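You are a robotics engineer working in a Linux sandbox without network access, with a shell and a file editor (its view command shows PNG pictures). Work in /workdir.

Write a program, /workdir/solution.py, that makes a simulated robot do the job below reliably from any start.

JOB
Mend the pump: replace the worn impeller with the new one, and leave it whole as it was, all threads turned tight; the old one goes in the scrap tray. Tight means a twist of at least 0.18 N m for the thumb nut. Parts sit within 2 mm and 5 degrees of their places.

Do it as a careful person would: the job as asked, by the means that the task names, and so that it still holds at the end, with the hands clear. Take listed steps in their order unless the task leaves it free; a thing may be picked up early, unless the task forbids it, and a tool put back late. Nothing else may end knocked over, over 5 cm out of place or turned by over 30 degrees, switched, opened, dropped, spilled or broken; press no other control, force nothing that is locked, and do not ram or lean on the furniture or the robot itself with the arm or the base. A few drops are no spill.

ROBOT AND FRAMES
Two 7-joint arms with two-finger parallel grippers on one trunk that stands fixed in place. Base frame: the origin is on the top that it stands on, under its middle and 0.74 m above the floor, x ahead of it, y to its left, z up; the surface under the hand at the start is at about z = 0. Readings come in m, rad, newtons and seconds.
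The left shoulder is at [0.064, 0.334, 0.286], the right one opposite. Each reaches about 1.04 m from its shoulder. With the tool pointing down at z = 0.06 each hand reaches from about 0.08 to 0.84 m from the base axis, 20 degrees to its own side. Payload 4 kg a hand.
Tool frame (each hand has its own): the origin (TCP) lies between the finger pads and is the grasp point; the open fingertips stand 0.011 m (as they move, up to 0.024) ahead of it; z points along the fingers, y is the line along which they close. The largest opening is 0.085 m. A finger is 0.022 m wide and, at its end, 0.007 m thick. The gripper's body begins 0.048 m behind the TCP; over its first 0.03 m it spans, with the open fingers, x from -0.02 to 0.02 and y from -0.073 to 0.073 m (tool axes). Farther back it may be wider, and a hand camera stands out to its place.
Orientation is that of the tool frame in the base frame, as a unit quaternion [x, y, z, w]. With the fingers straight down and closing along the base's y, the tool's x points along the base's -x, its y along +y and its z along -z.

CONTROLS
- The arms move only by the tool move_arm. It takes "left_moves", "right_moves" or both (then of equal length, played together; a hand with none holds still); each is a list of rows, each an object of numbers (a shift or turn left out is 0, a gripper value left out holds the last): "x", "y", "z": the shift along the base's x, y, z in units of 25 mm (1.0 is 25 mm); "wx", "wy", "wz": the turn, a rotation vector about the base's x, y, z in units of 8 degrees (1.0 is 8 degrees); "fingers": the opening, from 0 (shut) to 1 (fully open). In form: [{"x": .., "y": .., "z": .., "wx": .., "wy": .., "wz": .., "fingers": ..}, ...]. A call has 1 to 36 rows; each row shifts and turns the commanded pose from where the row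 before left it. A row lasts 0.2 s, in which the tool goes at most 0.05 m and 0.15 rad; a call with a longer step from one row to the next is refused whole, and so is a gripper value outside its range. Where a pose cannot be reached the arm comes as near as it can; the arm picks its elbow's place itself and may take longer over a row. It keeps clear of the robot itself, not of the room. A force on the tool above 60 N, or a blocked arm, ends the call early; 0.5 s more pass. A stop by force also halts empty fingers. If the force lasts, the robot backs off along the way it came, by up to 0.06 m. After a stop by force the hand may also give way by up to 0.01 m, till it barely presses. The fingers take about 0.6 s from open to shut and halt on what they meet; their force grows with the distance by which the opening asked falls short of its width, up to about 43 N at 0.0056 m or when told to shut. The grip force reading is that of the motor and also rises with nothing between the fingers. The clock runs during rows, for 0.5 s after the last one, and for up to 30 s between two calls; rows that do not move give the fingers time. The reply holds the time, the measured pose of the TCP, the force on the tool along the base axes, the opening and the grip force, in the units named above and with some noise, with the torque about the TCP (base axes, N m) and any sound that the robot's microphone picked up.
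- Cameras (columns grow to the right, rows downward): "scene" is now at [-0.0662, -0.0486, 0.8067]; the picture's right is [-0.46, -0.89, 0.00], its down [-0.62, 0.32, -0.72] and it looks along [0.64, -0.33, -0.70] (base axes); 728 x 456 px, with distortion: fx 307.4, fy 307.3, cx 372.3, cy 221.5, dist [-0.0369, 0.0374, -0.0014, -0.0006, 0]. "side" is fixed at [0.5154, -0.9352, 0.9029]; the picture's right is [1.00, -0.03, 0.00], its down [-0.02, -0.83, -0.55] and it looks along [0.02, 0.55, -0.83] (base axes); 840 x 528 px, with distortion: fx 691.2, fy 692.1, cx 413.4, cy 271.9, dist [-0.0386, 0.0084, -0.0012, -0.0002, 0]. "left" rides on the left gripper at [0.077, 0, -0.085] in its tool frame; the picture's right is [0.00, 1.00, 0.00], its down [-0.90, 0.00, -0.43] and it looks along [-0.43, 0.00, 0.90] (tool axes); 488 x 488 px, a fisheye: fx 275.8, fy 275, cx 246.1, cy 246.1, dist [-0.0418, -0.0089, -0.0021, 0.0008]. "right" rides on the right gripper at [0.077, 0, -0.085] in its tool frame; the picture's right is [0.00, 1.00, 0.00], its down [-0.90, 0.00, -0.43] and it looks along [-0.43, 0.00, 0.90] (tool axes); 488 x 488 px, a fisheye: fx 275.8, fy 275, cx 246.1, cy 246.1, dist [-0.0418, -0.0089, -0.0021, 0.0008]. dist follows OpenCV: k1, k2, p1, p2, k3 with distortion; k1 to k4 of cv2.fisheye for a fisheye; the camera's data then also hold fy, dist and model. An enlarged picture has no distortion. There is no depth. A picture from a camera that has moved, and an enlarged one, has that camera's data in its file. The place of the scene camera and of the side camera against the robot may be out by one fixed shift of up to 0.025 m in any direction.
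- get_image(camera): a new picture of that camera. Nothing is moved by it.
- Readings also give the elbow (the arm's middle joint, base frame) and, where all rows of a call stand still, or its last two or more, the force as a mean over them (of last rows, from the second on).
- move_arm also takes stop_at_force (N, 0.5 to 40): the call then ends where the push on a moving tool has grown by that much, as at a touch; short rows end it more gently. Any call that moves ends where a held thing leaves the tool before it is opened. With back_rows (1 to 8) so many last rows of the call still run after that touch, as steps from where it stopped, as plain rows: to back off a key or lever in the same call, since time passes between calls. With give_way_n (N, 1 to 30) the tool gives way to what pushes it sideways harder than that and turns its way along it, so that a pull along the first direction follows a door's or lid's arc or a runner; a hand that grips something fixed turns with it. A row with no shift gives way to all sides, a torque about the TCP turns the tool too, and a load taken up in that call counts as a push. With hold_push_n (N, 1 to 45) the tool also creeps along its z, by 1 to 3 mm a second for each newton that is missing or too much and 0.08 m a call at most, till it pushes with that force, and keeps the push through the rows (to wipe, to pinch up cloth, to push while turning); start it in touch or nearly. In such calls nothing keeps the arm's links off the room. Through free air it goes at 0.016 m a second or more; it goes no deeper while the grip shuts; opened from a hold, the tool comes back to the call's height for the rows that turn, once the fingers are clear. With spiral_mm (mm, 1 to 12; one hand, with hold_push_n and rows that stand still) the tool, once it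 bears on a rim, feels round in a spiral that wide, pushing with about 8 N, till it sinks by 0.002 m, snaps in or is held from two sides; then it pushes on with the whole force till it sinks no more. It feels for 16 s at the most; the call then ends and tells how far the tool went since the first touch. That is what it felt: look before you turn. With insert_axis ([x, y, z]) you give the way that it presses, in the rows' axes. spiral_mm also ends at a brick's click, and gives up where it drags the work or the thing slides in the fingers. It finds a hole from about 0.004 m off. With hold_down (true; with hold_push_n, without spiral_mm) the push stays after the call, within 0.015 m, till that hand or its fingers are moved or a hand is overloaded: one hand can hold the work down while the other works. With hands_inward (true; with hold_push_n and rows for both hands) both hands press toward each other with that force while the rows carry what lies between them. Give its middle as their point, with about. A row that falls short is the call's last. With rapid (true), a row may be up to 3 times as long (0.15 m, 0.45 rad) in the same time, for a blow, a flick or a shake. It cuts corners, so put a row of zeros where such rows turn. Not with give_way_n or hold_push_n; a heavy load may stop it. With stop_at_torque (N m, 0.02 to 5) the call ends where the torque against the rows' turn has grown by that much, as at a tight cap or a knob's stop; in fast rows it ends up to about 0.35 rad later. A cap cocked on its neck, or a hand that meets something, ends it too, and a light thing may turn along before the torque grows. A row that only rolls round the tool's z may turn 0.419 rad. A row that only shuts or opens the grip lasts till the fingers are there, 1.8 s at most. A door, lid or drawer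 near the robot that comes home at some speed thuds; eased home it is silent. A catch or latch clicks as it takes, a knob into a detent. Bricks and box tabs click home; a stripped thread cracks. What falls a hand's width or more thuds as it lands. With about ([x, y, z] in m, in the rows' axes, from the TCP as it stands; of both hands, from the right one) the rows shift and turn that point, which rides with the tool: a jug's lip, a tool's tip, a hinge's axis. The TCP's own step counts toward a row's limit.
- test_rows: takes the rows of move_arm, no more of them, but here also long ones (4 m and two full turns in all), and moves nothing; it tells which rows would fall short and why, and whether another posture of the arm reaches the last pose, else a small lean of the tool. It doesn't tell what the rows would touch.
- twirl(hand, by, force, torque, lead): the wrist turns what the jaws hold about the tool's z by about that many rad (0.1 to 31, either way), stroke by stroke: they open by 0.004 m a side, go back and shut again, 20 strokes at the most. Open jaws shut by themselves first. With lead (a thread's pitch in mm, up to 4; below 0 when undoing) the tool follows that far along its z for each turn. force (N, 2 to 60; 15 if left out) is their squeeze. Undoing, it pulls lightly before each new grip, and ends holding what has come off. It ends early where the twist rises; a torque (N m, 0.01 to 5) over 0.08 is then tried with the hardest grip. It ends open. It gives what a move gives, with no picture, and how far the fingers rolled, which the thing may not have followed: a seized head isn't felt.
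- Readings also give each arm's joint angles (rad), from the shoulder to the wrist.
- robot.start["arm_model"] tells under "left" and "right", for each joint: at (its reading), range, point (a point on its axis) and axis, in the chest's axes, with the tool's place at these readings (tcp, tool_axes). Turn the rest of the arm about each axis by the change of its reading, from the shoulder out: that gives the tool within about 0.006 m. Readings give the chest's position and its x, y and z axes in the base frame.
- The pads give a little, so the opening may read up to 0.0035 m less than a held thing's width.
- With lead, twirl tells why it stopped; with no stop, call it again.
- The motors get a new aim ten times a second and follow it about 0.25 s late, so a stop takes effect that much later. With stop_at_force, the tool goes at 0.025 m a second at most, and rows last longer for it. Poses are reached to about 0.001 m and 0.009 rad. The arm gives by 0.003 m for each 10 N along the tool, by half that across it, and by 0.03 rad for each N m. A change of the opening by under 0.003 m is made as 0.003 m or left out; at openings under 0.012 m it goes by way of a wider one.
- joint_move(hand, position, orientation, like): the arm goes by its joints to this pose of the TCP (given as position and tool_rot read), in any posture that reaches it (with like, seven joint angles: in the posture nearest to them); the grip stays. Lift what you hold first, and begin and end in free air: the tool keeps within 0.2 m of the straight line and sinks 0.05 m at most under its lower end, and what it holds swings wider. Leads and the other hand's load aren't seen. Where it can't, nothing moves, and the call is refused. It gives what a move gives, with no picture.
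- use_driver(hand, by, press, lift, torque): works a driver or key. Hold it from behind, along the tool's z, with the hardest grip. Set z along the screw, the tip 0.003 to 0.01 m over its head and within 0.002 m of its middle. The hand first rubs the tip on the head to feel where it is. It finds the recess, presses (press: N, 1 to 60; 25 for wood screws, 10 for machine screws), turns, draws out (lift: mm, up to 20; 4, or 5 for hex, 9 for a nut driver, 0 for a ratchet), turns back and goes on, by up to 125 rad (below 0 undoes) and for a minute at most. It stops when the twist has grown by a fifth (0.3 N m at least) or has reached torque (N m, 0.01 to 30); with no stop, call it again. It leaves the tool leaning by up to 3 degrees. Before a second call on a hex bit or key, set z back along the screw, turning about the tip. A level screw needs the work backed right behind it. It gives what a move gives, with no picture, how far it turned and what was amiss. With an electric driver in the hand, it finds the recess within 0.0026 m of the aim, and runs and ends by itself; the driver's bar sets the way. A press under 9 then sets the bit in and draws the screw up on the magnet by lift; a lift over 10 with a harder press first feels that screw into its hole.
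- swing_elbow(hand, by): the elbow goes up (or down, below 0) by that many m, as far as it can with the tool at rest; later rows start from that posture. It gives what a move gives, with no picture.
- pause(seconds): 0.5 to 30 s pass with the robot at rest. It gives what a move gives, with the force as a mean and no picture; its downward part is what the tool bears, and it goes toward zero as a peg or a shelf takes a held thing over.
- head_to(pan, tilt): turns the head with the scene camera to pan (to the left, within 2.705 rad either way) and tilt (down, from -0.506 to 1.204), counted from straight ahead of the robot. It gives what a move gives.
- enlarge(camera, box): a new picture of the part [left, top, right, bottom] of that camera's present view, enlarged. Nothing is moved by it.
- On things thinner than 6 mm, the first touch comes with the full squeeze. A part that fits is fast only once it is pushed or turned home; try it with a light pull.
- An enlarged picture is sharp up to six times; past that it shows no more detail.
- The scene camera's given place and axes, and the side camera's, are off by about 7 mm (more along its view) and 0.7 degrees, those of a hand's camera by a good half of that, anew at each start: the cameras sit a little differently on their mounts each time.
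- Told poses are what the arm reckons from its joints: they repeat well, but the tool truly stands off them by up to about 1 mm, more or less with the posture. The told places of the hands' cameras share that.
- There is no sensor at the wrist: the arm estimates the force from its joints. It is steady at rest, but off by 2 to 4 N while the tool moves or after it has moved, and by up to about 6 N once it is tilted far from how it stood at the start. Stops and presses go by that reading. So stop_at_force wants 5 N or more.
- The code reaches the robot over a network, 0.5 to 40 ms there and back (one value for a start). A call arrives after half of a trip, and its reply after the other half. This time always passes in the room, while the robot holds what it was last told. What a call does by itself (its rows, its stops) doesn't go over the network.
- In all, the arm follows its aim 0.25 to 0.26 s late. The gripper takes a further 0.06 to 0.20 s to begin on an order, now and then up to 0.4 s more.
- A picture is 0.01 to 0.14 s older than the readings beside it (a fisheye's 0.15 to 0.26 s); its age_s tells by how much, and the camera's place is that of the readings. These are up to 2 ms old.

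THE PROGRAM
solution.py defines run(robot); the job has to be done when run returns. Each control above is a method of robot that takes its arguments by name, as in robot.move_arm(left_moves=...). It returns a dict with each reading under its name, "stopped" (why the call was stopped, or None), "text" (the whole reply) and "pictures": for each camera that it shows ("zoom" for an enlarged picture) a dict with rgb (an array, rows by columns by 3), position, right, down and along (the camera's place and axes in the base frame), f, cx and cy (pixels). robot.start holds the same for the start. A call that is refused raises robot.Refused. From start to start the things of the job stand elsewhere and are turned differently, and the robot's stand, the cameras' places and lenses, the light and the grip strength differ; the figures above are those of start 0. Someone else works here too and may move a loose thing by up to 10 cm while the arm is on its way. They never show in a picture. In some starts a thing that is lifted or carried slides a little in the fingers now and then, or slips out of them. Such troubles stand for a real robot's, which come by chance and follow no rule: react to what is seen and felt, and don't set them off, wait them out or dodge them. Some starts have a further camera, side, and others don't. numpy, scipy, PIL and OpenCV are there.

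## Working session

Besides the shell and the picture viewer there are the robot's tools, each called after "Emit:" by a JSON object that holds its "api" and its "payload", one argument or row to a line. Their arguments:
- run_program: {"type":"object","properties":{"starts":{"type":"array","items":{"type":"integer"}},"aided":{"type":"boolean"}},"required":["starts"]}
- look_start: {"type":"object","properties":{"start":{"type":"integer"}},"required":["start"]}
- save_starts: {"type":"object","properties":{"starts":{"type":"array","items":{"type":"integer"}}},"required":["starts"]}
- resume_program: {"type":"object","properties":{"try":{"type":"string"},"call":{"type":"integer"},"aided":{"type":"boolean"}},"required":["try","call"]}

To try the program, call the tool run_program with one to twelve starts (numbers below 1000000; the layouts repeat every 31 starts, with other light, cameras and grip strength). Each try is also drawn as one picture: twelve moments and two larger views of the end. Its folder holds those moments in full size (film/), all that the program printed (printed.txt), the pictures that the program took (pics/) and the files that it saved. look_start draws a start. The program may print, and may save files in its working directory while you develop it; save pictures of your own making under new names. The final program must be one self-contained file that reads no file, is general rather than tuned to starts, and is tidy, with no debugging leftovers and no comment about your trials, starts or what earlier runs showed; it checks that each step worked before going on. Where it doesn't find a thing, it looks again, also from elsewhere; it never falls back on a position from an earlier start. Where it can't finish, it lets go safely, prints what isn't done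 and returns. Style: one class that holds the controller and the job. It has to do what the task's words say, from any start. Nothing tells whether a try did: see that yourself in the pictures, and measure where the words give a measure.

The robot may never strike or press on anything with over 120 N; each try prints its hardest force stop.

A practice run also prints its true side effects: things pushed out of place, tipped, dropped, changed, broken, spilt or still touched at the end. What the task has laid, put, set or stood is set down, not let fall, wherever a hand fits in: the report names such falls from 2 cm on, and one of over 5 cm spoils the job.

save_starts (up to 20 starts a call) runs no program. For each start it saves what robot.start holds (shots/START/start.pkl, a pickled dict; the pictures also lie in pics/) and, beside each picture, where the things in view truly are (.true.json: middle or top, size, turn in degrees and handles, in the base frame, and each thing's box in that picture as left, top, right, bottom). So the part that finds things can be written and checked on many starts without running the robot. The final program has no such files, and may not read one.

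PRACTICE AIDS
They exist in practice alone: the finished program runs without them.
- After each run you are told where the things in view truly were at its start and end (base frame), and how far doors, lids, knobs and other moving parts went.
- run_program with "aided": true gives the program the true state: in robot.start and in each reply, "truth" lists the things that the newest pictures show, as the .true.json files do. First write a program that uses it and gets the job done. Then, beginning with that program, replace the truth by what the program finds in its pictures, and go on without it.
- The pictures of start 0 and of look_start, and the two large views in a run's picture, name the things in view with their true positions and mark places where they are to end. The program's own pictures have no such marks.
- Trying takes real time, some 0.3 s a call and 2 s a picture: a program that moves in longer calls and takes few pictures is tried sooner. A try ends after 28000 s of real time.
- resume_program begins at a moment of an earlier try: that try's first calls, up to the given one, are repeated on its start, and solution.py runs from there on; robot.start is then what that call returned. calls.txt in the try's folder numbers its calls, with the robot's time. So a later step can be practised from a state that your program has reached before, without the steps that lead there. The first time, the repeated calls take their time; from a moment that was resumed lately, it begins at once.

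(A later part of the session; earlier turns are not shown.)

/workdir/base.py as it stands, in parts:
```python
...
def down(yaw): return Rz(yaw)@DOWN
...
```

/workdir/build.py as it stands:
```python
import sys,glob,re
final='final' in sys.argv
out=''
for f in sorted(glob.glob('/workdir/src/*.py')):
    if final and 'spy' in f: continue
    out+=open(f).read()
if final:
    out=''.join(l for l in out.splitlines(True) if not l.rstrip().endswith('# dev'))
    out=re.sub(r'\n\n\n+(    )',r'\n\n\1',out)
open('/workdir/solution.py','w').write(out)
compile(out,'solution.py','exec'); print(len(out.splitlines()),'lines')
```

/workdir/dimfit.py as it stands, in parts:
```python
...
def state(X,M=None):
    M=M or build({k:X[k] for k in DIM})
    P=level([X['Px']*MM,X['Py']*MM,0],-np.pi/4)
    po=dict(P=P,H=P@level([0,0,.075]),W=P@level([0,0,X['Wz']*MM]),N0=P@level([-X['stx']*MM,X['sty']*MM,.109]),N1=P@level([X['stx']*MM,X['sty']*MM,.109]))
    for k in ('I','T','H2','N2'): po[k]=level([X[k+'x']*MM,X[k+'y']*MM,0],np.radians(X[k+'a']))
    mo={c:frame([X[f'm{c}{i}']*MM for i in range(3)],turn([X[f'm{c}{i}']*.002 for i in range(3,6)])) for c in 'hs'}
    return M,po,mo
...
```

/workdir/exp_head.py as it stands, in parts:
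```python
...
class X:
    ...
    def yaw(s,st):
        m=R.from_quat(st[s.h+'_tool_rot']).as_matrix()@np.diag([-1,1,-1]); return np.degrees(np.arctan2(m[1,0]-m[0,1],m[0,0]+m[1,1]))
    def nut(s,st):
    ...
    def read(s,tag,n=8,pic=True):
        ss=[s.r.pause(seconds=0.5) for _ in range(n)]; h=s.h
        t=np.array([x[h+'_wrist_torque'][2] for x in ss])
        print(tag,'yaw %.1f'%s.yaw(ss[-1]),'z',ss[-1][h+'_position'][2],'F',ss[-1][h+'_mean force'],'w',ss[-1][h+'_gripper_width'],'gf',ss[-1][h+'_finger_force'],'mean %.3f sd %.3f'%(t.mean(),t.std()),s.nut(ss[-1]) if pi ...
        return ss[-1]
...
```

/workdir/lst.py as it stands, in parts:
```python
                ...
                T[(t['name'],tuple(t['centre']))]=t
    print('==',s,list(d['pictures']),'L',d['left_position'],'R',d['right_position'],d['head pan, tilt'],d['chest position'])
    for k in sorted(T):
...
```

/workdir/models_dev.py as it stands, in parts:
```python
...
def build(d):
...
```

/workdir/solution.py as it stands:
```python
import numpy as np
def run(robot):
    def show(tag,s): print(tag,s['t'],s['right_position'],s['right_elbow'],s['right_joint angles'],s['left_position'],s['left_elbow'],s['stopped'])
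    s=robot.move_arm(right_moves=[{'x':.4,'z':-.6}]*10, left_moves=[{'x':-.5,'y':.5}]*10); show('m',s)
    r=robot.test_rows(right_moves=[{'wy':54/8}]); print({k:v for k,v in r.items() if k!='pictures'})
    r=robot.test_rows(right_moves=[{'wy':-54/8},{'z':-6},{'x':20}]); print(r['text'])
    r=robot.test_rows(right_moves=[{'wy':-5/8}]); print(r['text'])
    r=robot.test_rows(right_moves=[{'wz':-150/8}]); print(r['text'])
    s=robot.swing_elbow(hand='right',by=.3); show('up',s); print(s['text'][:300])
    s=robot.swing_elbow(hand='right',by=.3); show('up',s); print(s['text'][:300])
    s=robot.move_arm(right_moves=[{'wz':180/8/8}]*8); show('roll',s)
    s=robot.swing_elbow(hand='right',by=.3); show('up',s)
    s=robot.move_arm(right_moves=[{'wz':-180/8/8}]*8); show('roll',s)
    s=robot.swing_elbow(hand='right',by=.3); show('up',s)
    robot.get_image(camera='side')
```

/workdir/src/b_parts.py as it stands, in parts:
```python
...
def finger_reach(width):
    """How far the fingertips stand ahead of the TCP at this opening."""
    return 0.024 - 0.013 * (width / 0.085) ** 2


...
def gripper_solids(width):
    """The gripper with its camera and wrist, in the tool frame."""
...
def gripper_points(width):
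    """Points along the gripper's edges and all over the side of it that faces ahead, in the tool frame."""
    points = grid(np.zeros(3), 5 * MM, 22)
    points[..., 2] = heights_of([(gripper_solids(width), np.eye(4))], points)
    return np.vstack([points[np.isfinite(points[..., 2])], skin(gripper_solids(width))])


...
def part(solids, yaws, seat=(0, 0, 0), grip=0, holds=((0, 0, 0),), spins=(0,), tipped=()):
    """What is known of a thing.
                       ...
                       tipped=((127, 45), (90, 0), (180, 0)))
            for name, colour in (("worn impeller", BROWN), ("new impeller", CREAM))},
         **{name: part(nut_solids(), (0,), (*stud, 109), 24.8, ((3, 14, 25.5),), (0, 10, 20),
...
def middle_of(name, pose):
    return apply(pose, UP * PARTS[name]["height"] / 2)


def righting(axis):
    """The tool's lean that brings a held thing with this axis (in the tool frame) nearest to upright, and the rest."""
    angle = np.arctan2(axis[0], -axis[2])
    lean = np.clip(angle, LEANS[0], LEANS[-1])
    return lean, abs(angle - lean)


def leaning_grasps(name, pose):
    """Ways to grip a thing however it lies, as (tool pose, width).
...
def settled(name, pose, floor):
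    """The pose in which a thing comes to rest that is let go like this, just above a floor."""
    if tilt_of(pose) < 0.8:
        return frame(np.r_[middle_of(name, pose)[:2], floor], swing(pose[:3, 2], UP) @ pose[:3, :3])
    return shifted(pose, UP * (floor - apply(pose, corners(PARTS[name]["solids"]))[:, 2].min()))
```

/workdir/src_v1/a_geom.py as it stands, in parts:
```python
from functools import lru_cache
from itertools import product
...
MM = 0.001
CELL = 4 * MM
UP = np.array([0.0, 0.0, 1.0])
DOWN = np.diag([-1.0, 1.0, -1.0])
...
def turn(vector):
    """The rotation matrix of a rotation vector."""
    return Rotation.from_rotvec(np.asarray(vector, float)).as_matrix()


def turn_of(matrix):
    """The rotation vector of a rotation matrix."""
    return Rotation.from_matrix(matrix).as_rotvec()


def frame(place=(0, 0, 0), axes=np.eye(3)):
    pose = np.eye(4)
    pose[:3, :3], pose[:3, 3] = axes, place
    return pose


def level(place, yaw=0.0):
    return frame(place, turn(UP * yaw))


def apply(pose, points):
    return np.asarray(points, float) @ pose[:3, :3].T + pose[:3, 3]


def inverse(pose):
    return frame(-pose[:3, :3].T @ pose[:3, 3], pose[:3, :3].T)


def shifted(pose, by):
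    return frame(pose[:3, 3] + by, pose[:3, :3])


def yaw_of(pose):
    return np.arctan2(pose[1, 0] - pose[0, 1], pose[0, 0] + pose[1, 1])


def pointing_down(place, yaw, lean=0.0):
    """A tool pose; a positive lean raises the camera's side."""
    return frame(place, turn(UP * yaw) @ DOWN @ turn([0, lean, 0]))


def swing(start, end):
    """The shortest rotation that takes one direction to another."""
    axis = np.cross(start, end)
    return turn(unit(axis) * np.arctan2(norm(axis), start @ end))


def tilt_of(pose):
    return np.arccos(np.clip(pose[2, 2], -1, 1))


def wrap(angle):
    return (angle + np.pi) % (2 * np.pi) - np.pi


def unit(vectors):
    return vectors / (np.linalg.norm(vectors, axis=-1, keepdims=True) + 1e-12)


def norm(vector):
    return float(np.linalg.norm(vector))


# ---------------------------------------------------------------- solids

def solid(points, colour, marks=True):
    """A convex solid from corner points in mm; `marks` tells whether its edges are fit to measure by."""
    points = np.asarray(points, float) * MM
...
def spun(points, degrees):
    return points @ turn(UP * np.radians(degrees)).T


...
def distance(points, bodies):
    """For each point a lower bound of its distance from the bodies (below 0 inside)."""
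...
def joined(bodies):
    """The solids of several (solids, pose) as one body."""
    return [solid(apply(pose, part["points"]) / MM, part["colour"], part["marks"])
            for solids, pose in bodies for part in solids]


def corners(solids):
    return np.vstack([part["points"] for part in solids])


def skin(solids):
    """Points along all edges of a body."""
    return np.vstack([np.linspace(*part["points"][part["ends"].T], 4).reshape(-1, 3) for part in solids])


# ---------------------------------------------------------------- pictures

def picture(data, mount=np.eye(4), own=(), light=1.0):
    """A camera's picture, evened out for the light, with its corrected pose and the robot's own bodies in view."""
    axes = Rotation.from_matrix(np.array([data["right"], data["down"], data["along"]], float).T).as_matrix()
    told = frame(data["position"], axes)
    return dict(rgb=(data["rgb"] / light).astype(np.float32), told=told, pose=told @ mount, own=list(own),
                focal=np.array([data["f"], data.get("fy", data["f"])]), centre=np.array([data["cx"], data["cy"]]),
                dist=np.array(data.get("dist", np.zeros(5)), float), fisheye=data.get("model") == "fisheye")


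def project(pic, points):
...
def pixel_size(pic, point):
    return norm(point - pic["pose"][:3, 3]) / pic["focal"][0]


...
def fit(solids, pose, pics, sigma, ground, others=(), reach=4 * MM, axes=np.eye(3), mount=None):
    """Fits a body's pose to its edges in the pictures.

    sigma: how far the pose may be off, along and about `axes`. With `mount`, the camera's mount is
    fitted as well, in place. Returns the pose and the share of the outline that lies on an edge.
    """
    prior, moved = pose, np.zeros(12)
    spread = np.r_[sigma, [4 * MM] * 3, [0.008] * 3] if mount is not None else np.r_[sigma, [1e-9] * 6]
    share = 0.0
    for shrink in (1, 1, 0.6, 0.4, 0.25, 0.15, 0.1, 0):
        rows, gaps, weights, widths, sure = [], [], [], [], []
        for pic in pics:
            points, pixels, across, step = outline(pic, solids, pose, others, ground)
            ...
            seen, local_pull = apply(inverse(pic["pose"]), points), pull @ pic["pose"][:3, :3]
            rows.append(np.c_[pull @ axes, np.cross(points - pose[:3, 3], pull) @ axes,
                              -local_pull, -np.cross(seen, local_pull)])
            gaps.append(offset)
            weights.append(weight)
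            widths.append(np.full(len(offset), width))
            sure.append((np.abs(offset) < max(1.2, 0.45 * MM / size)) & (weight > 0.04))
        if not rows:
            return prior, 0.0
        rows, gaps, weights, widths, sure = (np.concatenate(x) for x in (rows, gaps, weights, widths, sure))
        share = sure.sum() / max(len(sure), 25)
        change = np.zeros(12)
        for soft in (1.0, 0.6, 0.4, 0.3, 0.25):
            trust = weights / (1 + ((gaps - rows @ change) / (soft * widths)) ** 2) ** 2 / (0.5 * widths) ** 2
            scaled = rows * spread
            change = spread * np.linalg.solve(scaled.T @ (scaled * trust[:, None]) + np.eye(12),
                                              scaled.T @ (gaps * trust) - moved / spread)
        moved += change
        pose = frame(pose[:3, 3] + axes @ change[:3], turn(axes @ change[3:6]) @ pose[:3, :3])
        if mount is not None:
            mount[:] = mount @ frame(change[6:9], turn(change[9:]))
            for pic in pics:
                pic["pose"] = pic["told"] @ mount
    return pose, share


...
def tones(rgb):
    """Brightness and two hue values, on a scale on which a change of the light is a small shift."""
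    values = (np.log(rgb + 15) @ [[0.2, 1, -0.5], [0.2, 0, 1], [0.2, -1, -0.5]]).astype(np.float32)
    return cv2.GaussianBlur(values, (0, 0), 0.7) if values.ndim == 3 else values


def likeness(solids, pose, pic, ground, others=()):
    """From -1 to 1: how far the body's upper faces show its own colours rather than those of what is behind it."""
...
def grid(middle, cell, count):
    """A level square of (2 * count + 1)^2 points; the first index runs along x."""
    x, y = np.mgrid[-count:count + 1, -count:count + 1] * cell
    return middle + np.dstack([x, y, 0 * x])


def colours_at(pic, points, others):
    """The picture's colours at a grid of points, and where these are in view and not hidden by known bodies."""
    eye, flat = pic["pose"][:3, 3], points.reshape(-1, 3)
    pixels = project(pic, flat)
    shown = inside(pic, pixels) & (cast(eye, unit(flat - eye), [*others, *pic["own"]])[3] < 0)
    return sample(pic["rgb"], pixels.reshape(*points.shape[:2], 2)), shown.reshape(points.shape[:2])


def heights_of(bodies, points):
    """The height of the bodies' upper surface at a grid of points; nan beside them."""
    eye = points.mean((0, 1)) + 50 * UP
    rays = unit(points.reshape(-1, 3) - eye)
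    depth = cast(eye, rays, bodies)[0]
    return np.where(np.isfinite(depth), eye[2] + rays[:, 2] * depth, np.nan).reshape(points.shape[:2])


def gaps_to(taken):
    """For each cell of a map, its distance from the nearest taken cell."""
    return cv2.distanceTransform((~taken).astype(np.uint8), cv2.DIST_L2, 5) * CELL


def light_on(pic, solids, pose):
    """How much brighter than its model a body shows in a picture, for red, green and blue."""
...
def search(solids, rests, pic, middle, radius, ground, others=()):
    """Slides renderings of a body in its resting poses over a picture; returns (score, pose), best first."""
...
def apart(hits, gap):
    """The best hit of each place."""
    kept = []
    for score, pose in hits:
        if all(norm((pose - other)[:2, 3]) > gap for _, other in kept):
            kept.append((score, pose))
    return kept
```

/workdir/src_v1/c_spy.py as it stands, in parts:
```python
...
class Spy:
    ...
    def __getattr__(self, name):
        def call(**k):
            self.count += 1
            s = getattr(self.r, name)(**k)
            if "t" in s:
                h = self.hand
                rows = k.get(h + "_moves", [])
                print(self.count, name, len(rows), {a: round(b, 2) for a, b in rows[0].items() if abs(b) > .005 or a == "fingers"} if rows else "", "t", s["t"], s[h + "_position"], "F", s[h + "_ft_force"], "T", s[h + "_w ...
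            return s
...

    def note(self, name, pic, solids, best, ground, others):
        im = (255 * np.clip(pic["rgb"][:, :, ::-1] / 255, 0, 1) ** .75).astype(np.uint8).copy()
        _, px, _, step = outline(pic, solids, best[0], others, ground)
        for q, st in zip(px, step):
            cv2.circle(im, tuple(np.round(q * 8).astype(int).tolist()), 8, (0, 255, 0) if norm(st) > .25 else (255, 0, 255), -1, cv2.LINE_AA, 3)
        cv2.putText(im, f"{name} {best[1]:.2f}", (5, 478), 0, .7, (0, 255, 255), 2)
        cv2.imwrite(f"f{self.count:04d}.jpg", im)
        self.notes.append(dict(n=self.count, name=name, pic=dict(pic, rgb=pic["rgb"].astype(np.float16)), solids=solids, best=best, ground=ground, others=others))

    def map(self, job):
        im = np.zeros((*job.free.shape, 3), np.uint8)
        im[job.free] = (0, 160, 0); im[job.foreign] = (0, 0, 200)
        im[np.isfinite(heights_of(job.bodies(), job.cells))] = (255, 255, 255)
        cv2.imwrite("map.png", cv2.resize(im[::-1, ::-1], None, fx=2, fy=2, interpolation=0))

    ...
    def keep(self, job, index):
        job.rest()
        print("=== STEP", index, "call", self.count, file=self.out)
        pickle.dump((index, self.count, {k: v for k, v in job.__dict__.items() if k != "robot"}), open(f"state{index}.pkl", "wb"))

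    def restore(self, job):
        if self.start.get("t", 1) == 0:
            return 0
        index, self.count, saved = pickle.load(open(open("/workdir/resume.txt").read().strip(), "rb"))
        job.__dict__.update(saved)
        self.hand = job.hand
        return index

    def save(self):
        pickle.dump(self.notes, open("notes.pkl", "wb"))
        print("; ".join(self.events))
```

```bash
cd /workdir && cat > src/d_job.py <<'EOF'


class PumpRepair:
    """Replaces the pump's impeller with one hand, going by that hand's camera and by touch.

    A step that cannot be done raises RuntimeError; a thing that has left the fingers raises InterruptedError.
    """

    FOUND, SURE = 0.45, 0.72  # how well a model has to fit a picture to count, and to need no second guess

    def __init__(self, robot):
        self.robot, self.state = robot, robot.start
        self.hand = self.aim = self.yaw = None
        self.shoulder = self.wrist = self.span = self.winding = None
        self.lens = self.camera = self.ground = None
        self.mount, self.light = np.eye(4), np.ones(3)
        self.cells = self.free = self.foreign = None
        self.place = {}
        self.held = self.in_hand = self.hold_width = None

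    # ------------------------------------------------------------ the arm

    def choose_hand(self, hand):
        self.hand = hand
        self.robot.hand = hand  # dev
        self.aim = self.tool()
        model = self.robot.start["arm_model"][hand]
        joints = np.array(model["point"])
        self.shoulder = joints[1] + self.state["chest position"]
        self.span = norm(joints[3] - joints[1]) + norm(joints[5] - joints[3])
        self.wrist = -UP * norm(joints[5] - model["tcp"])
        self.winding = -np.sign(np.dot(model["tool_axes"][2], model["axis"][6]))
        self.lens = picture(self.robot.start["pictures"][hand])
        self.camera = np.linalg.solve(frame(model["tcp"], np.transpose(model["tool_axes"])), np.eye(4))  # dev
        self.camera = inverse(self.tool(self.robot.start)) @ self.lens["told"]

    def reading(self, name):
        return np.array(self.state[f"{self.hand}_{name}"])

    def opening(self):
        return float(self.reading("gripper_width"))

    def tool(self, state=None):
        place, turned = ((state or self.state)[f"{self.hand}_{name}"] for name in ("position", "tool_rot"))
        return frame(place, Rotation.from_quat(turned).as_matrix())

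    def log(self, *what):  # dev
        t = self.tool()  # dev
        heard = [x for x in self.state["text"].split("\n") if x.startswith("heard")]  # dev
        print(f"{self.state['t']:6.1f} #{self.robot.count}", *[np.round(np.array(w, float), 2).tolist() if isinstance(w, (np.ndarray, float, np.floating)) else w for w in what], "|", (t[:3, 3] / MM).round(1), "yaw %.0f" % np.degrees(heading(t)), "F", self.reading("ft_force"), "w", round(self.opening() / MM, 1), "j7", self.reading("joint angles")[6], "el", self.reading("elbow").round(2), *heard, (self.state["stopped"] or "")[:75], file=self.robot.out, flush=True)  # dev
        if what[0].isupper() and what[0] != "PUMP": self.robot.events.append(f"#{self.robot.count} " + " ".join(str(w) for w in what[:2] if isinstance(w, str)))  # dev

    def show(self, pose):  # dev
        p = inverse(self.place["pump"]) @ pose  # dev
        return f"[{(p[:3, 3] / MM).round(1)} tilt {np.degrees(tilt_of(p)):.1f} yaw {np.degrees(yaw_of(p)):.1f}]"  # dev

    def play(self, rows, **options):
        """Sends rows to the arm; returns why it was stopped, if it was."""
        self.state = self.robot.move_arm(**{f"{self.hand}_moves": rows}, **options)
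        if self.state["stopped"] and not options or "heard" in self.state["text"]: self.log("   .")  # dev
        if self.state["stopped"]:
            self.aim = self.tool()
        self.check_hold()
        return self.state["stopped"]

    def check_hold(self):
        gone = "left the tool" in (self.state["stopped"] or "")
        if self.held and (gone or self.opening() < 0.6 * self.hold_width):
            name, self.held = self.held, None
            self.place[name] = self.tool() @ self.in_hand
            self.log("SLIP", name, self.show(self.place[name]))  # dev
            raise InterruptedError(name)

    def step(self, shift=(0, 0, 0), turning=(0, 0, 0), count=1, **options):
        """Shifts and turns the commanded pose in `count` equal rows."""
        shift, turning = np.array(shift, float) / count, np.array(turning, float) / count
        while count:
            rows = min(count, 36)
            count -= rows
            self.aim = frame(self.aim[:3, 3] + shift * rows, turn(turning * rows) @ self.aim[:3, :3])
            if self.play([row_of(shift, turning)] * rows, **options):
                break
        return self.state["stopped"]

    def rise(self, by, pace=0.02):
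        return self.step(UP * by, count=int(abs(by) / pace) + 1)

    def back_off(self, by):
        """Draws the tool back along its own axis."""
        return self.step(-self.aim[:3, 2] * by, count=int(by / 0.02) + 1)

    def roll(self, by, pace=0.4):
        """Rolls the tool about its own axis, anticlockwise as seen from above."""
        return self.step(turning=-self.aim[:3, 2] * by, count=int(abs(by) / pace) + 1)

    def fingers(self, width):
        self.play([{"fingers": float(np.clip(width / 0.085, 0, 1))}])

    def rest(self):
        self.state = self.robot.pause(seconds=0.5)
        self.check_hold()

    def twist(self, pose):
        """About how far the last joint is wound at a pose: 0 with the camera on the side away from the shoulder."""
        inward = self.shoulder - pose[:3, 3]
        return wrap(heading(pose) - np.arctan2(inward[1], inward[0]))

    def roll_between(self, start, target):
        """The roll that leads from one pose to another, the way round that the last joint allows."""
        upright = swing(start[:3, 2], target[:3, 2]) @ start[:3, :3]
        by = -turn_of(upright.T @ target[:3, :3])[2]
        wound = self.winding * self.reading("joint angles")[6]
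        allowed = self.twist(target) - wound - wrap(self.twist(start) - wound)
        return 0.0 if abs(by) < 0.6 else allowed + wrap(by - allowed)

    def go(self, target, pace=0.03, **options):
        """Goes straight to a pose; a large roll comes first."""
        by = self.roll_between(self.aim, target)
        if by:
            self.roll(by)
        shift, turning = between(self.aim, target)
        return self.step(shift, turning, int(max(norm(shift) / pace, norm(turning) / 0.13)) + 1, **options)

    def arrive(self, target):
        """Goes to a pose in free air and makes sure that the tool is there."""
        for _ in range(3):
            stopped = self.go(target, 0.02 if self.held else 0.035)
            shift, turning = between(self.tool(), target)
            if not stopped and norm(shift) < 3 * MM and norm(turning) < 0.03:
                return
            self.log("SHORT", shift / MM, turning)  # dev
            self.raise_elbow()
            self.aim = self.tool()
        raise RuntimeError("the arm does not get where it has to go")

    def raise_elbow(self):
        self.state = self.robot.swing_elbow(hand=self.hand, by=0.3)
        self.log("ELBOW")  # dev
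        self.check_hold()

    def elbow_is_low(self):
        axis = unit(apply(self.aim, self.wrist) - self.shoulder)
        out, top = (unit(way - axis * (way @ axis)) for way in (self.reading("elbow") - self.shoulder, UP))
        return out @ top < 0.65

    def in_reach(self, pose):
        return 0.35 * self.span < norm(apply(pose, self.wrist) - self.shoulder) < 0.955 * self.span

    def leaning(self, pose, about=None):
        """The pose, leant about a point (or its own place) by as little as brings it well within reach."""
        about = pose[:3, 3] if about is None else about
        axis = unit(np.cross(about - self.shoulder, UP))
        poses = [frame(about, turn(axis * angle)) @ shifted(pose, -about)
                 for angle in np.radians(sorted(range(-30, 46, 3), key=abs))]
        return next(filter(self.in_reach, poses), pose)

    def way_over(self, target):
        """The poses that lead up and across, above everything on the table, to the spot over a target."""
        shift, turning = between(self.aim, target)
        if norm(shift[:2]) < 0.012 and norm(turning) < 0.3:
            return []
        points = gripper_points(0.0)
        if self.held:
            points = np.vstack([points, apply(self.in_hand, corners(PARTS[self.held]["solids"]))])
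        hang = max(-(spun(points, angle) @ pose[2, :3]).min()
                   for pose in (self.aim, target) for angle in range(0, 360, 45))
        top = max(apply(pose, corners(solids))[:, 2].max() for solids, pose in self.bodies(self.held))
        height = max(top + hang + 0.018, self.place["pump"][2, 3] + 0.175)
        return [self.leaning(shifted(pose, UP * max(0, height - pose[2, 3]))) for pose in (self.aim, target)]

    def travel(self, target):
        for pose in self.way_over(target):
            self.arrive(pose)
            if self.elbow_is_low():
                self.raise_elbow()
        self.arrive(target)

    def can_travel(self, target):
        """Whether the arm's joints allow the way to a pose."""
        rows, pose = [], self.aim
        for goal in (*self.way_over(target), target):
            by = self.roll_between(pose, goal)
            rows += [row_of(np.zeros(3), -pose[:3, 2] * by / 3)] * 3
            rows.append(row_of(*between(pose @ level((0, 0, 0), -by), goal)))
            pose = goal
        text = self.robot.test_rows(**{f"{self.hand}_moves": rows})["text"]  # dev
        self.log("test", np.degrees([heading(target), np.arcsin(target[2, 0])]), text[:150])  # dev
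        return "short" not in self.robot.test_rows(**{f"{self.hand}_moves": rows})["text"]

    # ------------------------------------------------------------ looking

    def look(self, point=None, span=None):
        """A picture of the hand's camera: all of its view, or enlarged to `span` either side of a point."""
        self.rest()
        if point is None:
            data = self.robot.get_image(camera=self.hand)["pictures"][self.hand]
        else:
            lens = dict(self.lens, pose=self.tool() @ self.camera @ self.mount)
            size = len(lens["rgb"]) - 1
            half = int(np.clip(span / pixel_size(lens, point), size / 12, size / 3))
            u, v = np.clip(project(lens, point)[0], half, size - half).astype(int).tolist()
            box = [u - half, v - half, u + half, v + half]
            data = self.robot.enlarge(camera=self.hand, box=box)["pictures"]["zoom"]
        return picture(data, self.mount, [(gripper_solids(self.opening()), self.tool())], self.light)

    def look_at(self, name, pose):
        return self.look(middle_of(name, pose), 1.25 * PARTS[name]["radius"] + 0.012)

    def bodies(self, *but):
        """The solids and poses of the known things."""
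        known = dict(self.place, **({self.held: self.tool() @ self.in_hand} if self.held else {}))
        return [(PARTS[name]["solids"], pose) for name, pose in known.items() if name not in but]

    def match(self, name, pose, pic, sigma, **options):
        """Fits a thing to a picture; returns how well it fits, from 0 to 1, and its pose."""
        solids, others = PARTS[name]["solids"], self.bodies(name)
        share, pose = best(fit(solids, pose @ level((0, 0, 0), spin), [pic], sigma, self.ground, others, **options)
                           for spin in PARTS[name]["spins"])
        return share * (1 + likeness(solids, pose, pic, self.ground, others)) / 2, pose

    def match_lying(self, name, pose, pic):
        rock = 0.004 if tilt_of(pose) < 0.1 else 0.1
        sink = MM / 2 if pose[2, 3] < 0.07 else 3 * MM
        sigma = [8 * MM, 8 * MM, sink, rock, rock, 0.15]
        merit, pose = self.match(name, pose, pic, sigma, reach=7 * MM)
        return (merit, pose) if merit > self.SURE else self.match(name, pose, pic, sigma, reach=7 * MM)

    def floor_at(self, point):
        """The height and colour of what a thing lies on at this point: the table, the pump's board or the tray."""
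        for name, half, height, colour in FLOORS:
            if name in self.place and (np.abs(apply(inverse(self.place[name]), point)[:2]) < half).all():
                return self.place[name][2, 3] + height, colour
        return self.place["pump"][2, 3], self.ground

    def hits(self, name, pic, near, radius, fallen=False):
        """Where a picture may show a thing, best first: upright on the table or, if fallen, anyhow and anywhere."""
        kind, found = PARTS[name], []
        areas = [(near, radius, self.place["pump"][2, 3], self.ground)]
        for floor, half, _, _ in FLOORS if fallen and name != "tray" else ():
            if floor in self.place and norm((self.place[floor][:3, 3] - near)[:2]) < radius + 1.5 * half[0]:
                middle = self.place[floor][:3, 3]
                areas.append((middle if radius else near, min(radius, half[0]), *self.floor_at(middle)))
        for middle, reach, height, colour in areas:
            rests = [shifted(rest, UP * height) for rest in kind["upright"] + kind["tipped"] * fallen]
            found += [hit for hit in search(kind["solids"], rests, pic, middle, reach, colour, self.bodies(name))
                      if name == "tray" or self.floor_at(middle_of(name, hit[1]))[0] == height]
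        return sorted(found, key=lambda hit: -hit[0])

    def sight(self, name, pose):
        """Measures a thing that should lie near this pose; tells whether it is there."""
        pic = self.look_at(name, pose)
        fits = [self.match_lying(name, pose, pic)]
        if fits[0][0] < self.SURE:
            guesses = self.hits(name, pic, middle_of(name, pose), 0, fallen=True)
            fits += [self.match_lying(name, guess, pic) for score, guess in guesses[:5] if score > 0.2]
        merit, pose = best(fits)
        if merit < self.SURE and name != "tray":
            propped = self.match(name, pose, pic, [8 * MM, 8 * MM, 15 * MM, 0.25, 0.25, 0.15], reach=7 * MM)
            merit, pose = propped if propped[0] > merit + 0.08 else (merit, pose)
            fits.append(propped)  # dev
        self.robot.note(name, pic, PARTS[name]["solids"], (pose, merit), self.ground, self.bodies(name))  # dev
        self.log("sight", name, self.show(pose), merit, np.array([f[0] for f in fits]))  # dev
        if merit > self.FOUND:
            self.place[name] = pose
        return merit > self.FOUND

    def find(self, name, near):
        """Searches for a loose thing, about a point first and then all round the pump."""
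        self.log("FIND", name)  # dev
        self.place.pop(name, None)
        pump = self.place["pump"]
        spots = [near, near] + [apply(pump, [x, y, 0]) for x, y in ((0, -0.05), (-0.2, -0.02), (0.15, -0.05))] * 2
        for index, spot in enumerate(spots):
            above = pointing_down(np.r_[spot[:2], pump[2, 3] + 0.27], self.yaw + self.winding * (index % 4) * 1.1)
            self.travel(self.leaning(above))
            if not self.held:
                self.fingers(0.085)
            pic = self.look()
            hits = self.hits(name, pic, spot, 0.22)
            if not hits or hits[0][0] < 0.55:
                hits = self.hits(name, pic, spot, 0.3, fallen=True)
            for score, pose in apart(hits, 0.03)[:3]:
                self.log("find", name, score, self.show(pose))  # dev
                if score > 0.15 and self.sight(name, pose):
                    return
        raise RuntimeError(f"the {name} is not to be found")

    def sight_held(self):
        """Measures how the held thing sits between the fingers; tells whether it shows there."""
        name = self.held
        pic = self.look_at(name, self.tool() @ self.in_hand)
        tool, sigma = self.tool(), np.array([3 * MM, MM, 2 * MM, 0.01, 0.08, 0.08])
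        merit, pose = self.match(name, tool @ self.in_hand, pic, sigma, axes=tool[:3, :3])
        if merit < 0.55:
            pads = UP * (finger_reach(self.hold_width) - 8 * MM)
            slid = [tool @ frame(pads + np.array([x, 0, z]) * MM, turn([0, angle, 0])) @ shifted(self.in_hand, -pads)
                    for x, z, angle in product((-5, 5), (-5, 5), (-0.4, 0, 0.4))]
            merit, pose = best([(merit, pose)] + [self.match(name, guess, pic, 2 * sigma, axes=tool[:3, :3],
                                                             reach=7 * MM) for guess in slid])
            self.log("SLID", name)  # dev
        self.robot.note(name, pic, PARTS[name]["solids"], (pose, merit), self.ground, self.bodies(name))  # dev
        before = self.in_hand  # dev
        if merit > self.FOUND:
            self.in_hand = inverse(tool) @ pose
        self.log("held", name, before[:3, 3] / MM, "->", self.in_hand[:3, 3] / MM, np.degrees(self.in_hand[:2, 2]), merit)  # dev
        return merit > self.FOUND

    def sight_seat(self, name):
        """Measures a part's seat from where the hand is now, which takes out the arm's own small errors there."""
        pump = self.place["pump"]
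        names = [other for other in ("pump", "housing") if other in self.place and self.seated(other)]
        solids = joined([(PARTS[other]["solids"], PARTS[other]["seat"]) for other in names])
        pic = self.look(self.seat(name)[:3, 3], 0.075)
        share, pose = fit(solids, pump, [pic], [MM, MM, 1e-5, 1e-5, 1e-5, 0.005], self.ground, self.bodies(*names),
                          reach=2 * MM)
        self.robot.note("pump", pic, solids, (pose, share), self.ground, self.bodies(*names))  # dev
        self.log("seat", self.show(pose @ PARTS[name]["seat"]), share)  # dev
        return (pose if share > self.FOUND else pump) @ PARTS[name]["seat"]

    def sight_seated(self, name, guess):
        """Measures a part that should be on its seat; tells whether it shows there."""
        pic = self.look_at(name, guess)
        merit, pose = self.match(name, guess, pic, [MM, MM, 3 * MM, 0.02, 0.02, 0.15])
        self.robot.note(name, pic, PARTS[name]["solids"], (pose, merit), self.ground, self.bodies(name))  # dev
        self.log("seated", name, self.show(pose), merit)  # dev
        if merit > self.FOUND:
            self.place[name] = pose
        return merit > self.FOUND

    def seat(self, name):
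        return self.place["pump"] @ PARTS[name]["seat"]

    def above_seat(self, name):
        return (self.place[name] - self.seat(name))[2, 3]

    def seated(self, name):
        """Whether a part is at its seat, or above it on its stud or shaft."""
        return norm((self.place[name] - self.seat(name))[:2, 3]) < 5 * MM and self.above_seat(name) > -0.01

    # ------------------------------------------------------------ getting to know the work place

    def spot_pump(self):
        """Finds the pump roughly in the hands' pictures and takes the hand that has it in view."""
        for attempt in range(4):
            found = []
            for hand in ("right", "left"):
                self.choose_hand(hand)
                if attempt:
                    self.arrive(pointing_down(self.aim[:3, 3] + UP * 0.03, heading(self.aim) + np.pi / 2))
                pic = self.look()
                hits = search(WHOLE, PARTS["pump"]["upright"], pic, self.aim[:3, 3], 0.3 + 0.1 * attempt, None)
                for score, pose in apart(hits, 0.1)[:2]:
                    colours, shown = colours_at(pic, grid(pose[:3, 3], 0.005, 26), [(WHOLE, pose)])
                    ground = np.median(colours[shown], 0)
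                    share, pose = fit(WHOLE, pose, [pic], [0.02, 0.02, 1e-5, 1e-5, 1e-5, 0.2], ground, reach=15 * MM)
                    found.append((score + share, hand, pose, pic, ground))
            merit, hand, pose, pic, ground = best(found)
            if merit > 0.6:
                self.choose_hand(hand)
                self.light = light_on(pic, WHOLE, pose)
                self.ground = ground / self.light
                self.place["pump"] = pose
                self.log("spot", np.array([f[0] for f in found]))  # dev
                return dict(pic, rgb=(pic["rgb"] / self.light).astype(np.float32))
        raise RuntimeError("the pump is not to be found")

    def stow_other_hand(self):
        """Draws the idle hand toward its shoulder, out of the working arm's way."""
        working = self.hand
        self.choose_hand("left" if working == "right" else "right")
        self.go(shifted(self.aim, 0.18 * unit((self.shoulder - self.aim[:3, 3]) * [1, 1, 0])))
        self.choose_hand(working)

    def survey(self):
        """Measures the pump and the camera's mount from four sides, and maps the table."""
        wide, near = [self.spot_pump()], []
        self.stow_other_hand()
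        pump = self.place["pump"]
        self.yaw = yaw_of(pump) + np.pi / 2 * self.winding
        self.arrive(frame(np.r_[pump[:2, 3], self.aim[2, 3]], self.aim[:3, :3]))
        for angle, aside in ((-40, 0.05), (40, -0.06), (120, 0.06), (195, -0.05)):
            view = pointing_down(apply(pump, [0, 0, 0.23]), self.yaw + self.winding * np.radians(angle))
            self.arrive(view @ frame([-0.015, aside, 0]))
            near.append(self.look(apply(pump, [0, 0, 0.08]), 0.1))
            wide.append(self.look())
            self.log("view")  # dev
        share, pump = fit(WHOLE, pump, near, [0.02, 0.02, 1e-4, 1e-5, 1e-5, 0.1], self.ground, reach=10 * MM,
                          mount=self.mount)
        self.log("PUMP", pump[:3, 3] / MM, np.degrees(yaw_of(pump)), share, self.mount[:3, 3] / MM, np.degrees(turn_of(self.mount[:3, :3])))  # dev
        if share < self.FOUND:
            raise RuntimeError("the pump does not look as it should from near by")
        self.place["pump"], self.yaw = pump, yaw_of(pump) + np.pi / 2 * self.winding
        self.place.update({name: self.seat(name) for name in ("housing", "worn impeller", *NUTS)})
        for pic in wide:
            pic["pose"] = pic["told"] @ self.mount
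        for name in ("tray", "new impeller"):
            score, pose = best(hit for pic in wide for hit in self.hits(name, pic, pump[:3, 3], 0.3))
            self.log("hit", name, score, self.show(pose))  # dev
            if score > 0.3:
                self.place[name] = pose
            else:
                self.find(name, pump[:3, 3])
        self.cells = grid(pump[:3, 3], CELL, 125)
        bare, shown = np.any([self.bare_table(pic) for pic in wide], 0)
        self.free, self.foreign = bare, shown & ~bare
        self.robot.map(self)  # dev

    def bare_table(self, pic):
        """The cells of the map where a picture shows the bare table, and all those that it shows."""
        colours, shown = colours_at(pic, self.cells, self.bodies())
        shown = gaps_to(~shown) > 2.5 * CELL
        off = tones(colours) - tones(self.ground)
        return shown & (np.linalg.norm(off[..., 1:], axis=2) < 0.13) & (np.abs(off[..., 0] + 0.1) < 0.4), shown

    def room(self, *but):
        """For heights a centimetre apart, the distance of each cell from what stands higher than that.

        Unknown things are taken to rise steeply from their outline, as the leaning leaflet does.
        """
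        heights = np.nan_to_num(heights_of(self.bodies(self.held, *but), self.cells) - self.cells[..., 2])
        heights = np.maximum(heights, np.minimum(2.2 * gaps_to(~self.foreign), 0.28))
        return np.array([np.minimum(gaps_to(heights > 0.01 * layer + MM), 1) for layer in range(30)])

    def cell_of(self, points):
        index = np.round((points - self.cells[0, 0])[..., :2] / CELL).astype(int)
        return tuple(np.moveaxis(np.clip(index, 0, len(self.cells) - 1), -1, 0))

    def clearance(self, room, pose, width):
        """How far the gripper stays from everything round it at this pose, just behind it and above it."""
        points = gripper_points(round(width + 0.014, 3))
        points = apply(pose, np.vstack([points, points - UP * 0.02, points - UP * 0.04]))
        layer = np.clip((points[:, 2] - self.cells[0, 0, 2] - 2 * MM) / 0.01, 0, len(room) - 1).astype(int)
        return room[(layer, *self.cell_of(points))].min()

    # ------------------------------------------------------------ picking up and setting down

    def straight_grasp(self, name):
        """The tool's pose for taking an upright thing from above, turned to where the gripper has room; or None."""
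        pose, kind, room = self.place[name], PARTS[name], self.room(name)
        own = yaw_of(pose) + np.pi / 2 * self.winding if name == "housing" else self.yaw
        grasps = [pointing_down(apply(pose, UP * kind["grip"]), own + self.winding * angle)
                  for angle in np.radians(sorted(range(-45, 315, 15), key=abs))]
        gaps = np.array([self.clearance(room, grasp, kind["width"]) for grasp in grasps])
        index = 0 if self.seated(name) else np.argmax(np.minimum(gaps, 0.02) - 2e-4 * np.arange(len(gaps)))
        self.log("grasp", name, index, gaps[index] / MM)  # dev
        roomy = gaps[index] > 5 * MM or self.seated(name)
        return grasps[index] if roomy and tilt_of(pose) < 0.2 and self.in_reach(grasps[index]) else None

    def leaning_grasp(self, name):
        """The tool's pose and opening for taking a thing that lies tipped or cramped."""
        room, points = self.room(name), apply(self.place[name], skin(PARTS[name]["solids"]))
        options = [(grasp, width) for grasp, width in leaning_grasps(name, self.place[name]) if self.in_reach(grasp)]
        for margin in (0.012, 3 * MM):
            for grasp, width in options:
                way_in = [(gripper_solids(width + 3 * MM), grasp @ frame(-UP * back)) for back in (0, 0.01, 0.02, 0.035)]
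                if (self.clearance(room, grasp, width) > margin and distance(points, way_in).min() > 0
                        and self.can_travel(grasp)):
                    self.log("LEANING", name, width, np.degrees(np.arcsin(grasp[2, 0])))  # dev
                    return grasp, width
        raise RuntimeError(f"the {name} lies where the fingers cannot get at it")

    def take(self, name, upright=True):
        """Looks where a thing is now, grips it and lifts it a little.

        If it is wanted upright and lies tipped or cramped, it is first stood up in the open.
        """
        for _ in range(12):
            before, grasp = self.place[name], self.straight_grasp(name)
            above = pointing_down(middle_of(name, before) + UP * (PARTS[name]["radius"] + 0.12), self.yaw)
            self.travel(self.leaning(above) if grasp is None else shifted(grasp, UP * 0.045))
            self.fingers(0.085 if grasp is None else PARTS[name]["width"] + 0.014)
            if not self.sight(name, before):
                self.find(name, before[:3, 3])
                continue
            shift, seated = (self.place[name] - before)[:3, 3], self.seated(name)
            if norm(shift) > 0.01:
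                continue
            if grasp is not None and tilt_of(self.place[name]) < 0.2:
                if self.grip(name, shifted(grasp, shift), PARTS[name]["width"]):
                    return self.draw_off() if seated else self.rise(0.02)
            elif self.grip(name, *self.leaning_grasp(name)):
                self.rise(0.02)
                if not upright:
                    return None
                self.park()
        raise RuntimeError(f"the {name} could not be picked up")

    def grip(self, name, grasp, width):
        """Comes in on a thing and shuts on it; backs off if it is not between the fingers."""
        nearest = apply(inverse(grasp) @ self.place[name], corners(PARTS[name]["solids"]))[:, 2].min()
        back = finger_reach(width) - nearest + 8 * MM
        self.travel(grasp @ frame(-UP * back))
        self.fingers(width + 0.012)
        for _ in range(2):
            self.go(grasp, 0.005, stop_at_force=7)
            if norm(self.tool()[:3, 3] - grasp[:3, 3]) < 2.5 * MM:
                self.fingers(0)
                self.log("grip", name)  # dev
                if abs(self.opening() - width) < 3.5 * MM:
                    self.held, self.hold_width = name, width
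                    self.in_hand = inverse(self.tool()) @ self.place.pop(name)
                    return True
                self.fingers(width + 0.012)
                break
        self.log("MISSED", name)  # dev
        self.back_off(back)
        return False

    def draw_off(self):
        """Draws the held thing straight up off its seat, pulling harder bit by bit while it sits tight."""
        start = self.tool()[2, 3]
        for _ in range(14):
            self.rise(2 * MM)
            self.log("pull")  # dev
            if self.tool()[2, 3] - start > 6 * MM:
                self.rise(0.05 if self.held == "housing" else 0.02, 0.005)
                return
        name = self.held
        self.rise(start - self.aim[2, 3])
        self.let_go()
        raise RuntimeError(f"the {name} does not come off")

    def let_go(self):
        name, self.held = self.held, None
        self.place[name] = self.tool() @ self.in_hand
        self.fingers(self.hold_width + 0.011)

    def holding_at(self, place, yaw):
        """The tool's pose, at about this yaw, that has the held thing stand on a place as upright as can be."""
        axis, tool = self.in_hand[:3, 2], pointing_down((0, 0, 0), yaw)
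        lean, rest = righting(axis)
        if rest > 0:
            tool = pointing_down((0, 0, 0), yaw, lean)
        else:
            tool = frame(axes=swing(tool[:3, :3] @ axis, UP) @ tool[:3, :3])
        lowest = apply(tool @ self.in_hand, corners(PARTS[self.held]["solids"]))[:, 2].min()
        return shifted(tool, place - np.r_[middle_of(self.held, tool @ self.in_hand)[:2], lowest])

    def touch_down(self, target, depth=5 * MM):
        """Lowers the held thing till it bears; returns how far above the target that is."""
        for _ in range(2):
            self.go(shifted(target, -UP * depth), 0.002, stop_at_force=5)
            shift = (self.tool() - target)[:3, 3]
            self.log("touch", shift / MM)  # dev
            if shift[2] < 2.5 * MM:
                break
        return shift[2]

    def parking_spot(self):
        """A bare spot near by and a yaw, with room for the held thing and the gripper, away from the table's edges."""
        room, radius = self.room(), PARTS[self.held]["radius"]
        spare, inland = ((gaps - radius)[::3, ::3].ravel()
                         for gaps in (np.minimum(room[0], gaps_to(~self.free)), gaps_to(self.foreign)))
        spots = self.cells[::3, ::3].reshape(-1, 3)
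        merit = (np.minimum(spare, 0.045) + 0.6 * np.minimum(inland, 0.1) - (spare < 0.005)
                 - 0.1 * np.linalg.norm((spots - self.aim[:3, 3])[:, :2], axis=1))
        for index, angle in product(np.argsort(-merit)[:400], np.radians([0, 45, 90, 135, 180, 225, -45, 270])):
            spot, yaw = spots[index], self.yaw + self.winding * angle
            pose = self.holding_at(spot, yaw)
            if (spare[index] > 0.005 and self.in_reach(pose) and self.in_reach(shifted(pose, UP * 0.15))
                    and self.clearance(room, pose, self.hold_width) > 0.02 and self.can_travel(pose)):
                return spot, yaw
        raise RuntimeError(f"there is no room to set the {self.held} down")

    def park(self):
        """Sets the held thing down on the table."""
        name = self.held
        for _ in range(5):
            spot, yaw = self.parking_spot()
            self.travel(shifted(self.holding_at(spot, yaw), UP * 0.09))
            known = self.sight_held()
            bare, shown = self.bare_table(self.look())
            under = np.linalg.norm(self.cells - spot, axis=2) < PARTS[name]["radius"] + 0.01
            self.log("under", (under & shown).sum(), (under & shown & ~bare).sum())  # dev
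            if (under & shown & ~bare).sum() > 12:
                self.free &= ~(under & shown & ~bare)
                continue
            target = self.holding_at(spot, yaw)
            self.arrive(shifted(target, UP * (0.02 if known else 0.06)))
            if self.touch_down(target, 0.01) < 0.012 or not known:
                self.let_go()
                self.back_off(0.045)
                if not self.sight(name, settled(name, self.place[name], spot[2])):
                    self.find(name, spot)
                return
            self.free &= ~under
            self.rise(0.03)
        raise RuntimeError(f"the {name} could not be set down")

    def recover(self, name):
        """Finds a thing that has slipped out of the fingers: straight below them, or else anywhere."""
        last, seat = self.place[name], self.seat(name)
        self.fingers(self.hold_width + 0.011)
        self.rise(0.03)
        floor = seat[2, 3] if self.seated(name) else self.floor_at(last[:3, 3])[0]
        if not self.sight(name, settled(name, last, floor)):
            self.find(name, last[:3, 3])

    def bring_to_seat(self, drop, bears, yaw):
        """Threads the held thing on from `drop` above its seat, till it bears at about `bears` above it.

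        yaw gives the tool's yaw for the seat's pose. Returns that pose as it was measured.
        """
        name = self.held
        for attempt in range(9):
            self.travel(shifted(self.holding_at(self.seat(name)[:3, 3], yaw(self.seat(name))), UP * (drop + 0.012)))
            seat = self.sight_seat(name)
            if not self.sight_held() or self.in_hand[2, 2] > -0.97:
                self.log("REGRIP", name)  # dev
                self.park()
                self.take(name)
                continue
            aside = spun(np.array([0.8 * MM, 0, 0]), 144 * attempt) * (attempt > 1)
            target = self.holding_at(seat[:3, 3] + aside + UP * bears, yaw(seat))
            self.arrive(shifted(target, UP * (drop - bears + 0.004)))
            self.log("before", (self.tool() - target)[:3, 3] / MM)  # dev
            if self.touch_down(target) < 3 * MM:
                return seat
            self.log("NOT ON", name)  # dev
            self.rise(0.012)
        raise RuntimeError(f"the {name} does not go onto its seat")

    # ------------------------------------------------------------ turning the nuts

    def stroke_start(self, seat, way, height):
        """The tool's pose on a nut that stands this far above its seat, for half turns `way` round."""
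        middle = apply(seat, UP * (PARTS[NUTS[0]]["grip"] + max(height - 1.5 * MM, 0)))
        return pointing_down(middle, self.yaw + (self.winding - way) * np.pi / 2)

    def reach_for_nut(self, name, way):
        """Puts the open fingers just over a nut on its stud; returns its seat as measured from there."""
        self.travel(shifted(self.stroke_start(self.seat(name), way, 0), UP * 0.04))
        self.fingers(0.036)
        return self.sight_seat(name)

    def sight_nut(self, name, seat):
        """Measures a nut on its stud; returns how far it stands above its seat and how its lobes are turned."""
        for _ in range(3):
            if self.sight_seated(name, seat):
                return (self.place[name] - seat)[2, 3], yaw_of(self.place[name])
            self.roll(LOBE * self.winding)
        raise InterruptedError(name)

    def comes_off(self):
        """Pulls lightly at what the fingers hold and tells whether it follows."""
        before = self.tool()[2, 3]
        self.rise(4 * MM)
        self.log("pull", (self.tool()[2, 3] - before) / MM)  # dev
        if self.tool()[2, 3] - before > 2 * MM:
            return True
        self.rise(-4 * MM)
        return False

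    def undo_nut(self, name):
        """Turns a nut off its stud, half a turn at a time, and lifts it off."""
        seat, height = self.reach_for_nut(name, 1), max(self.above_seat(name), 0)
        if not any(self.grip(name, self.stroke_start(seat, 1, height), PARTS[name]["width"]) for _ in range(3)):
            raise RuntimeError(f"the {name} could not be gripped")
        for _ in range(30):
            self.rise(PITCH / 2)
            self.roll(np.pi)
            height = min(height + PITCH / 2, THREAD)
            self.in_hand = inverse(self.aim) @ shifted(seat, UP * height)
            if height > 0.8 * THREAD and self.comes_off():
                self.rise(0.02, 0.005)
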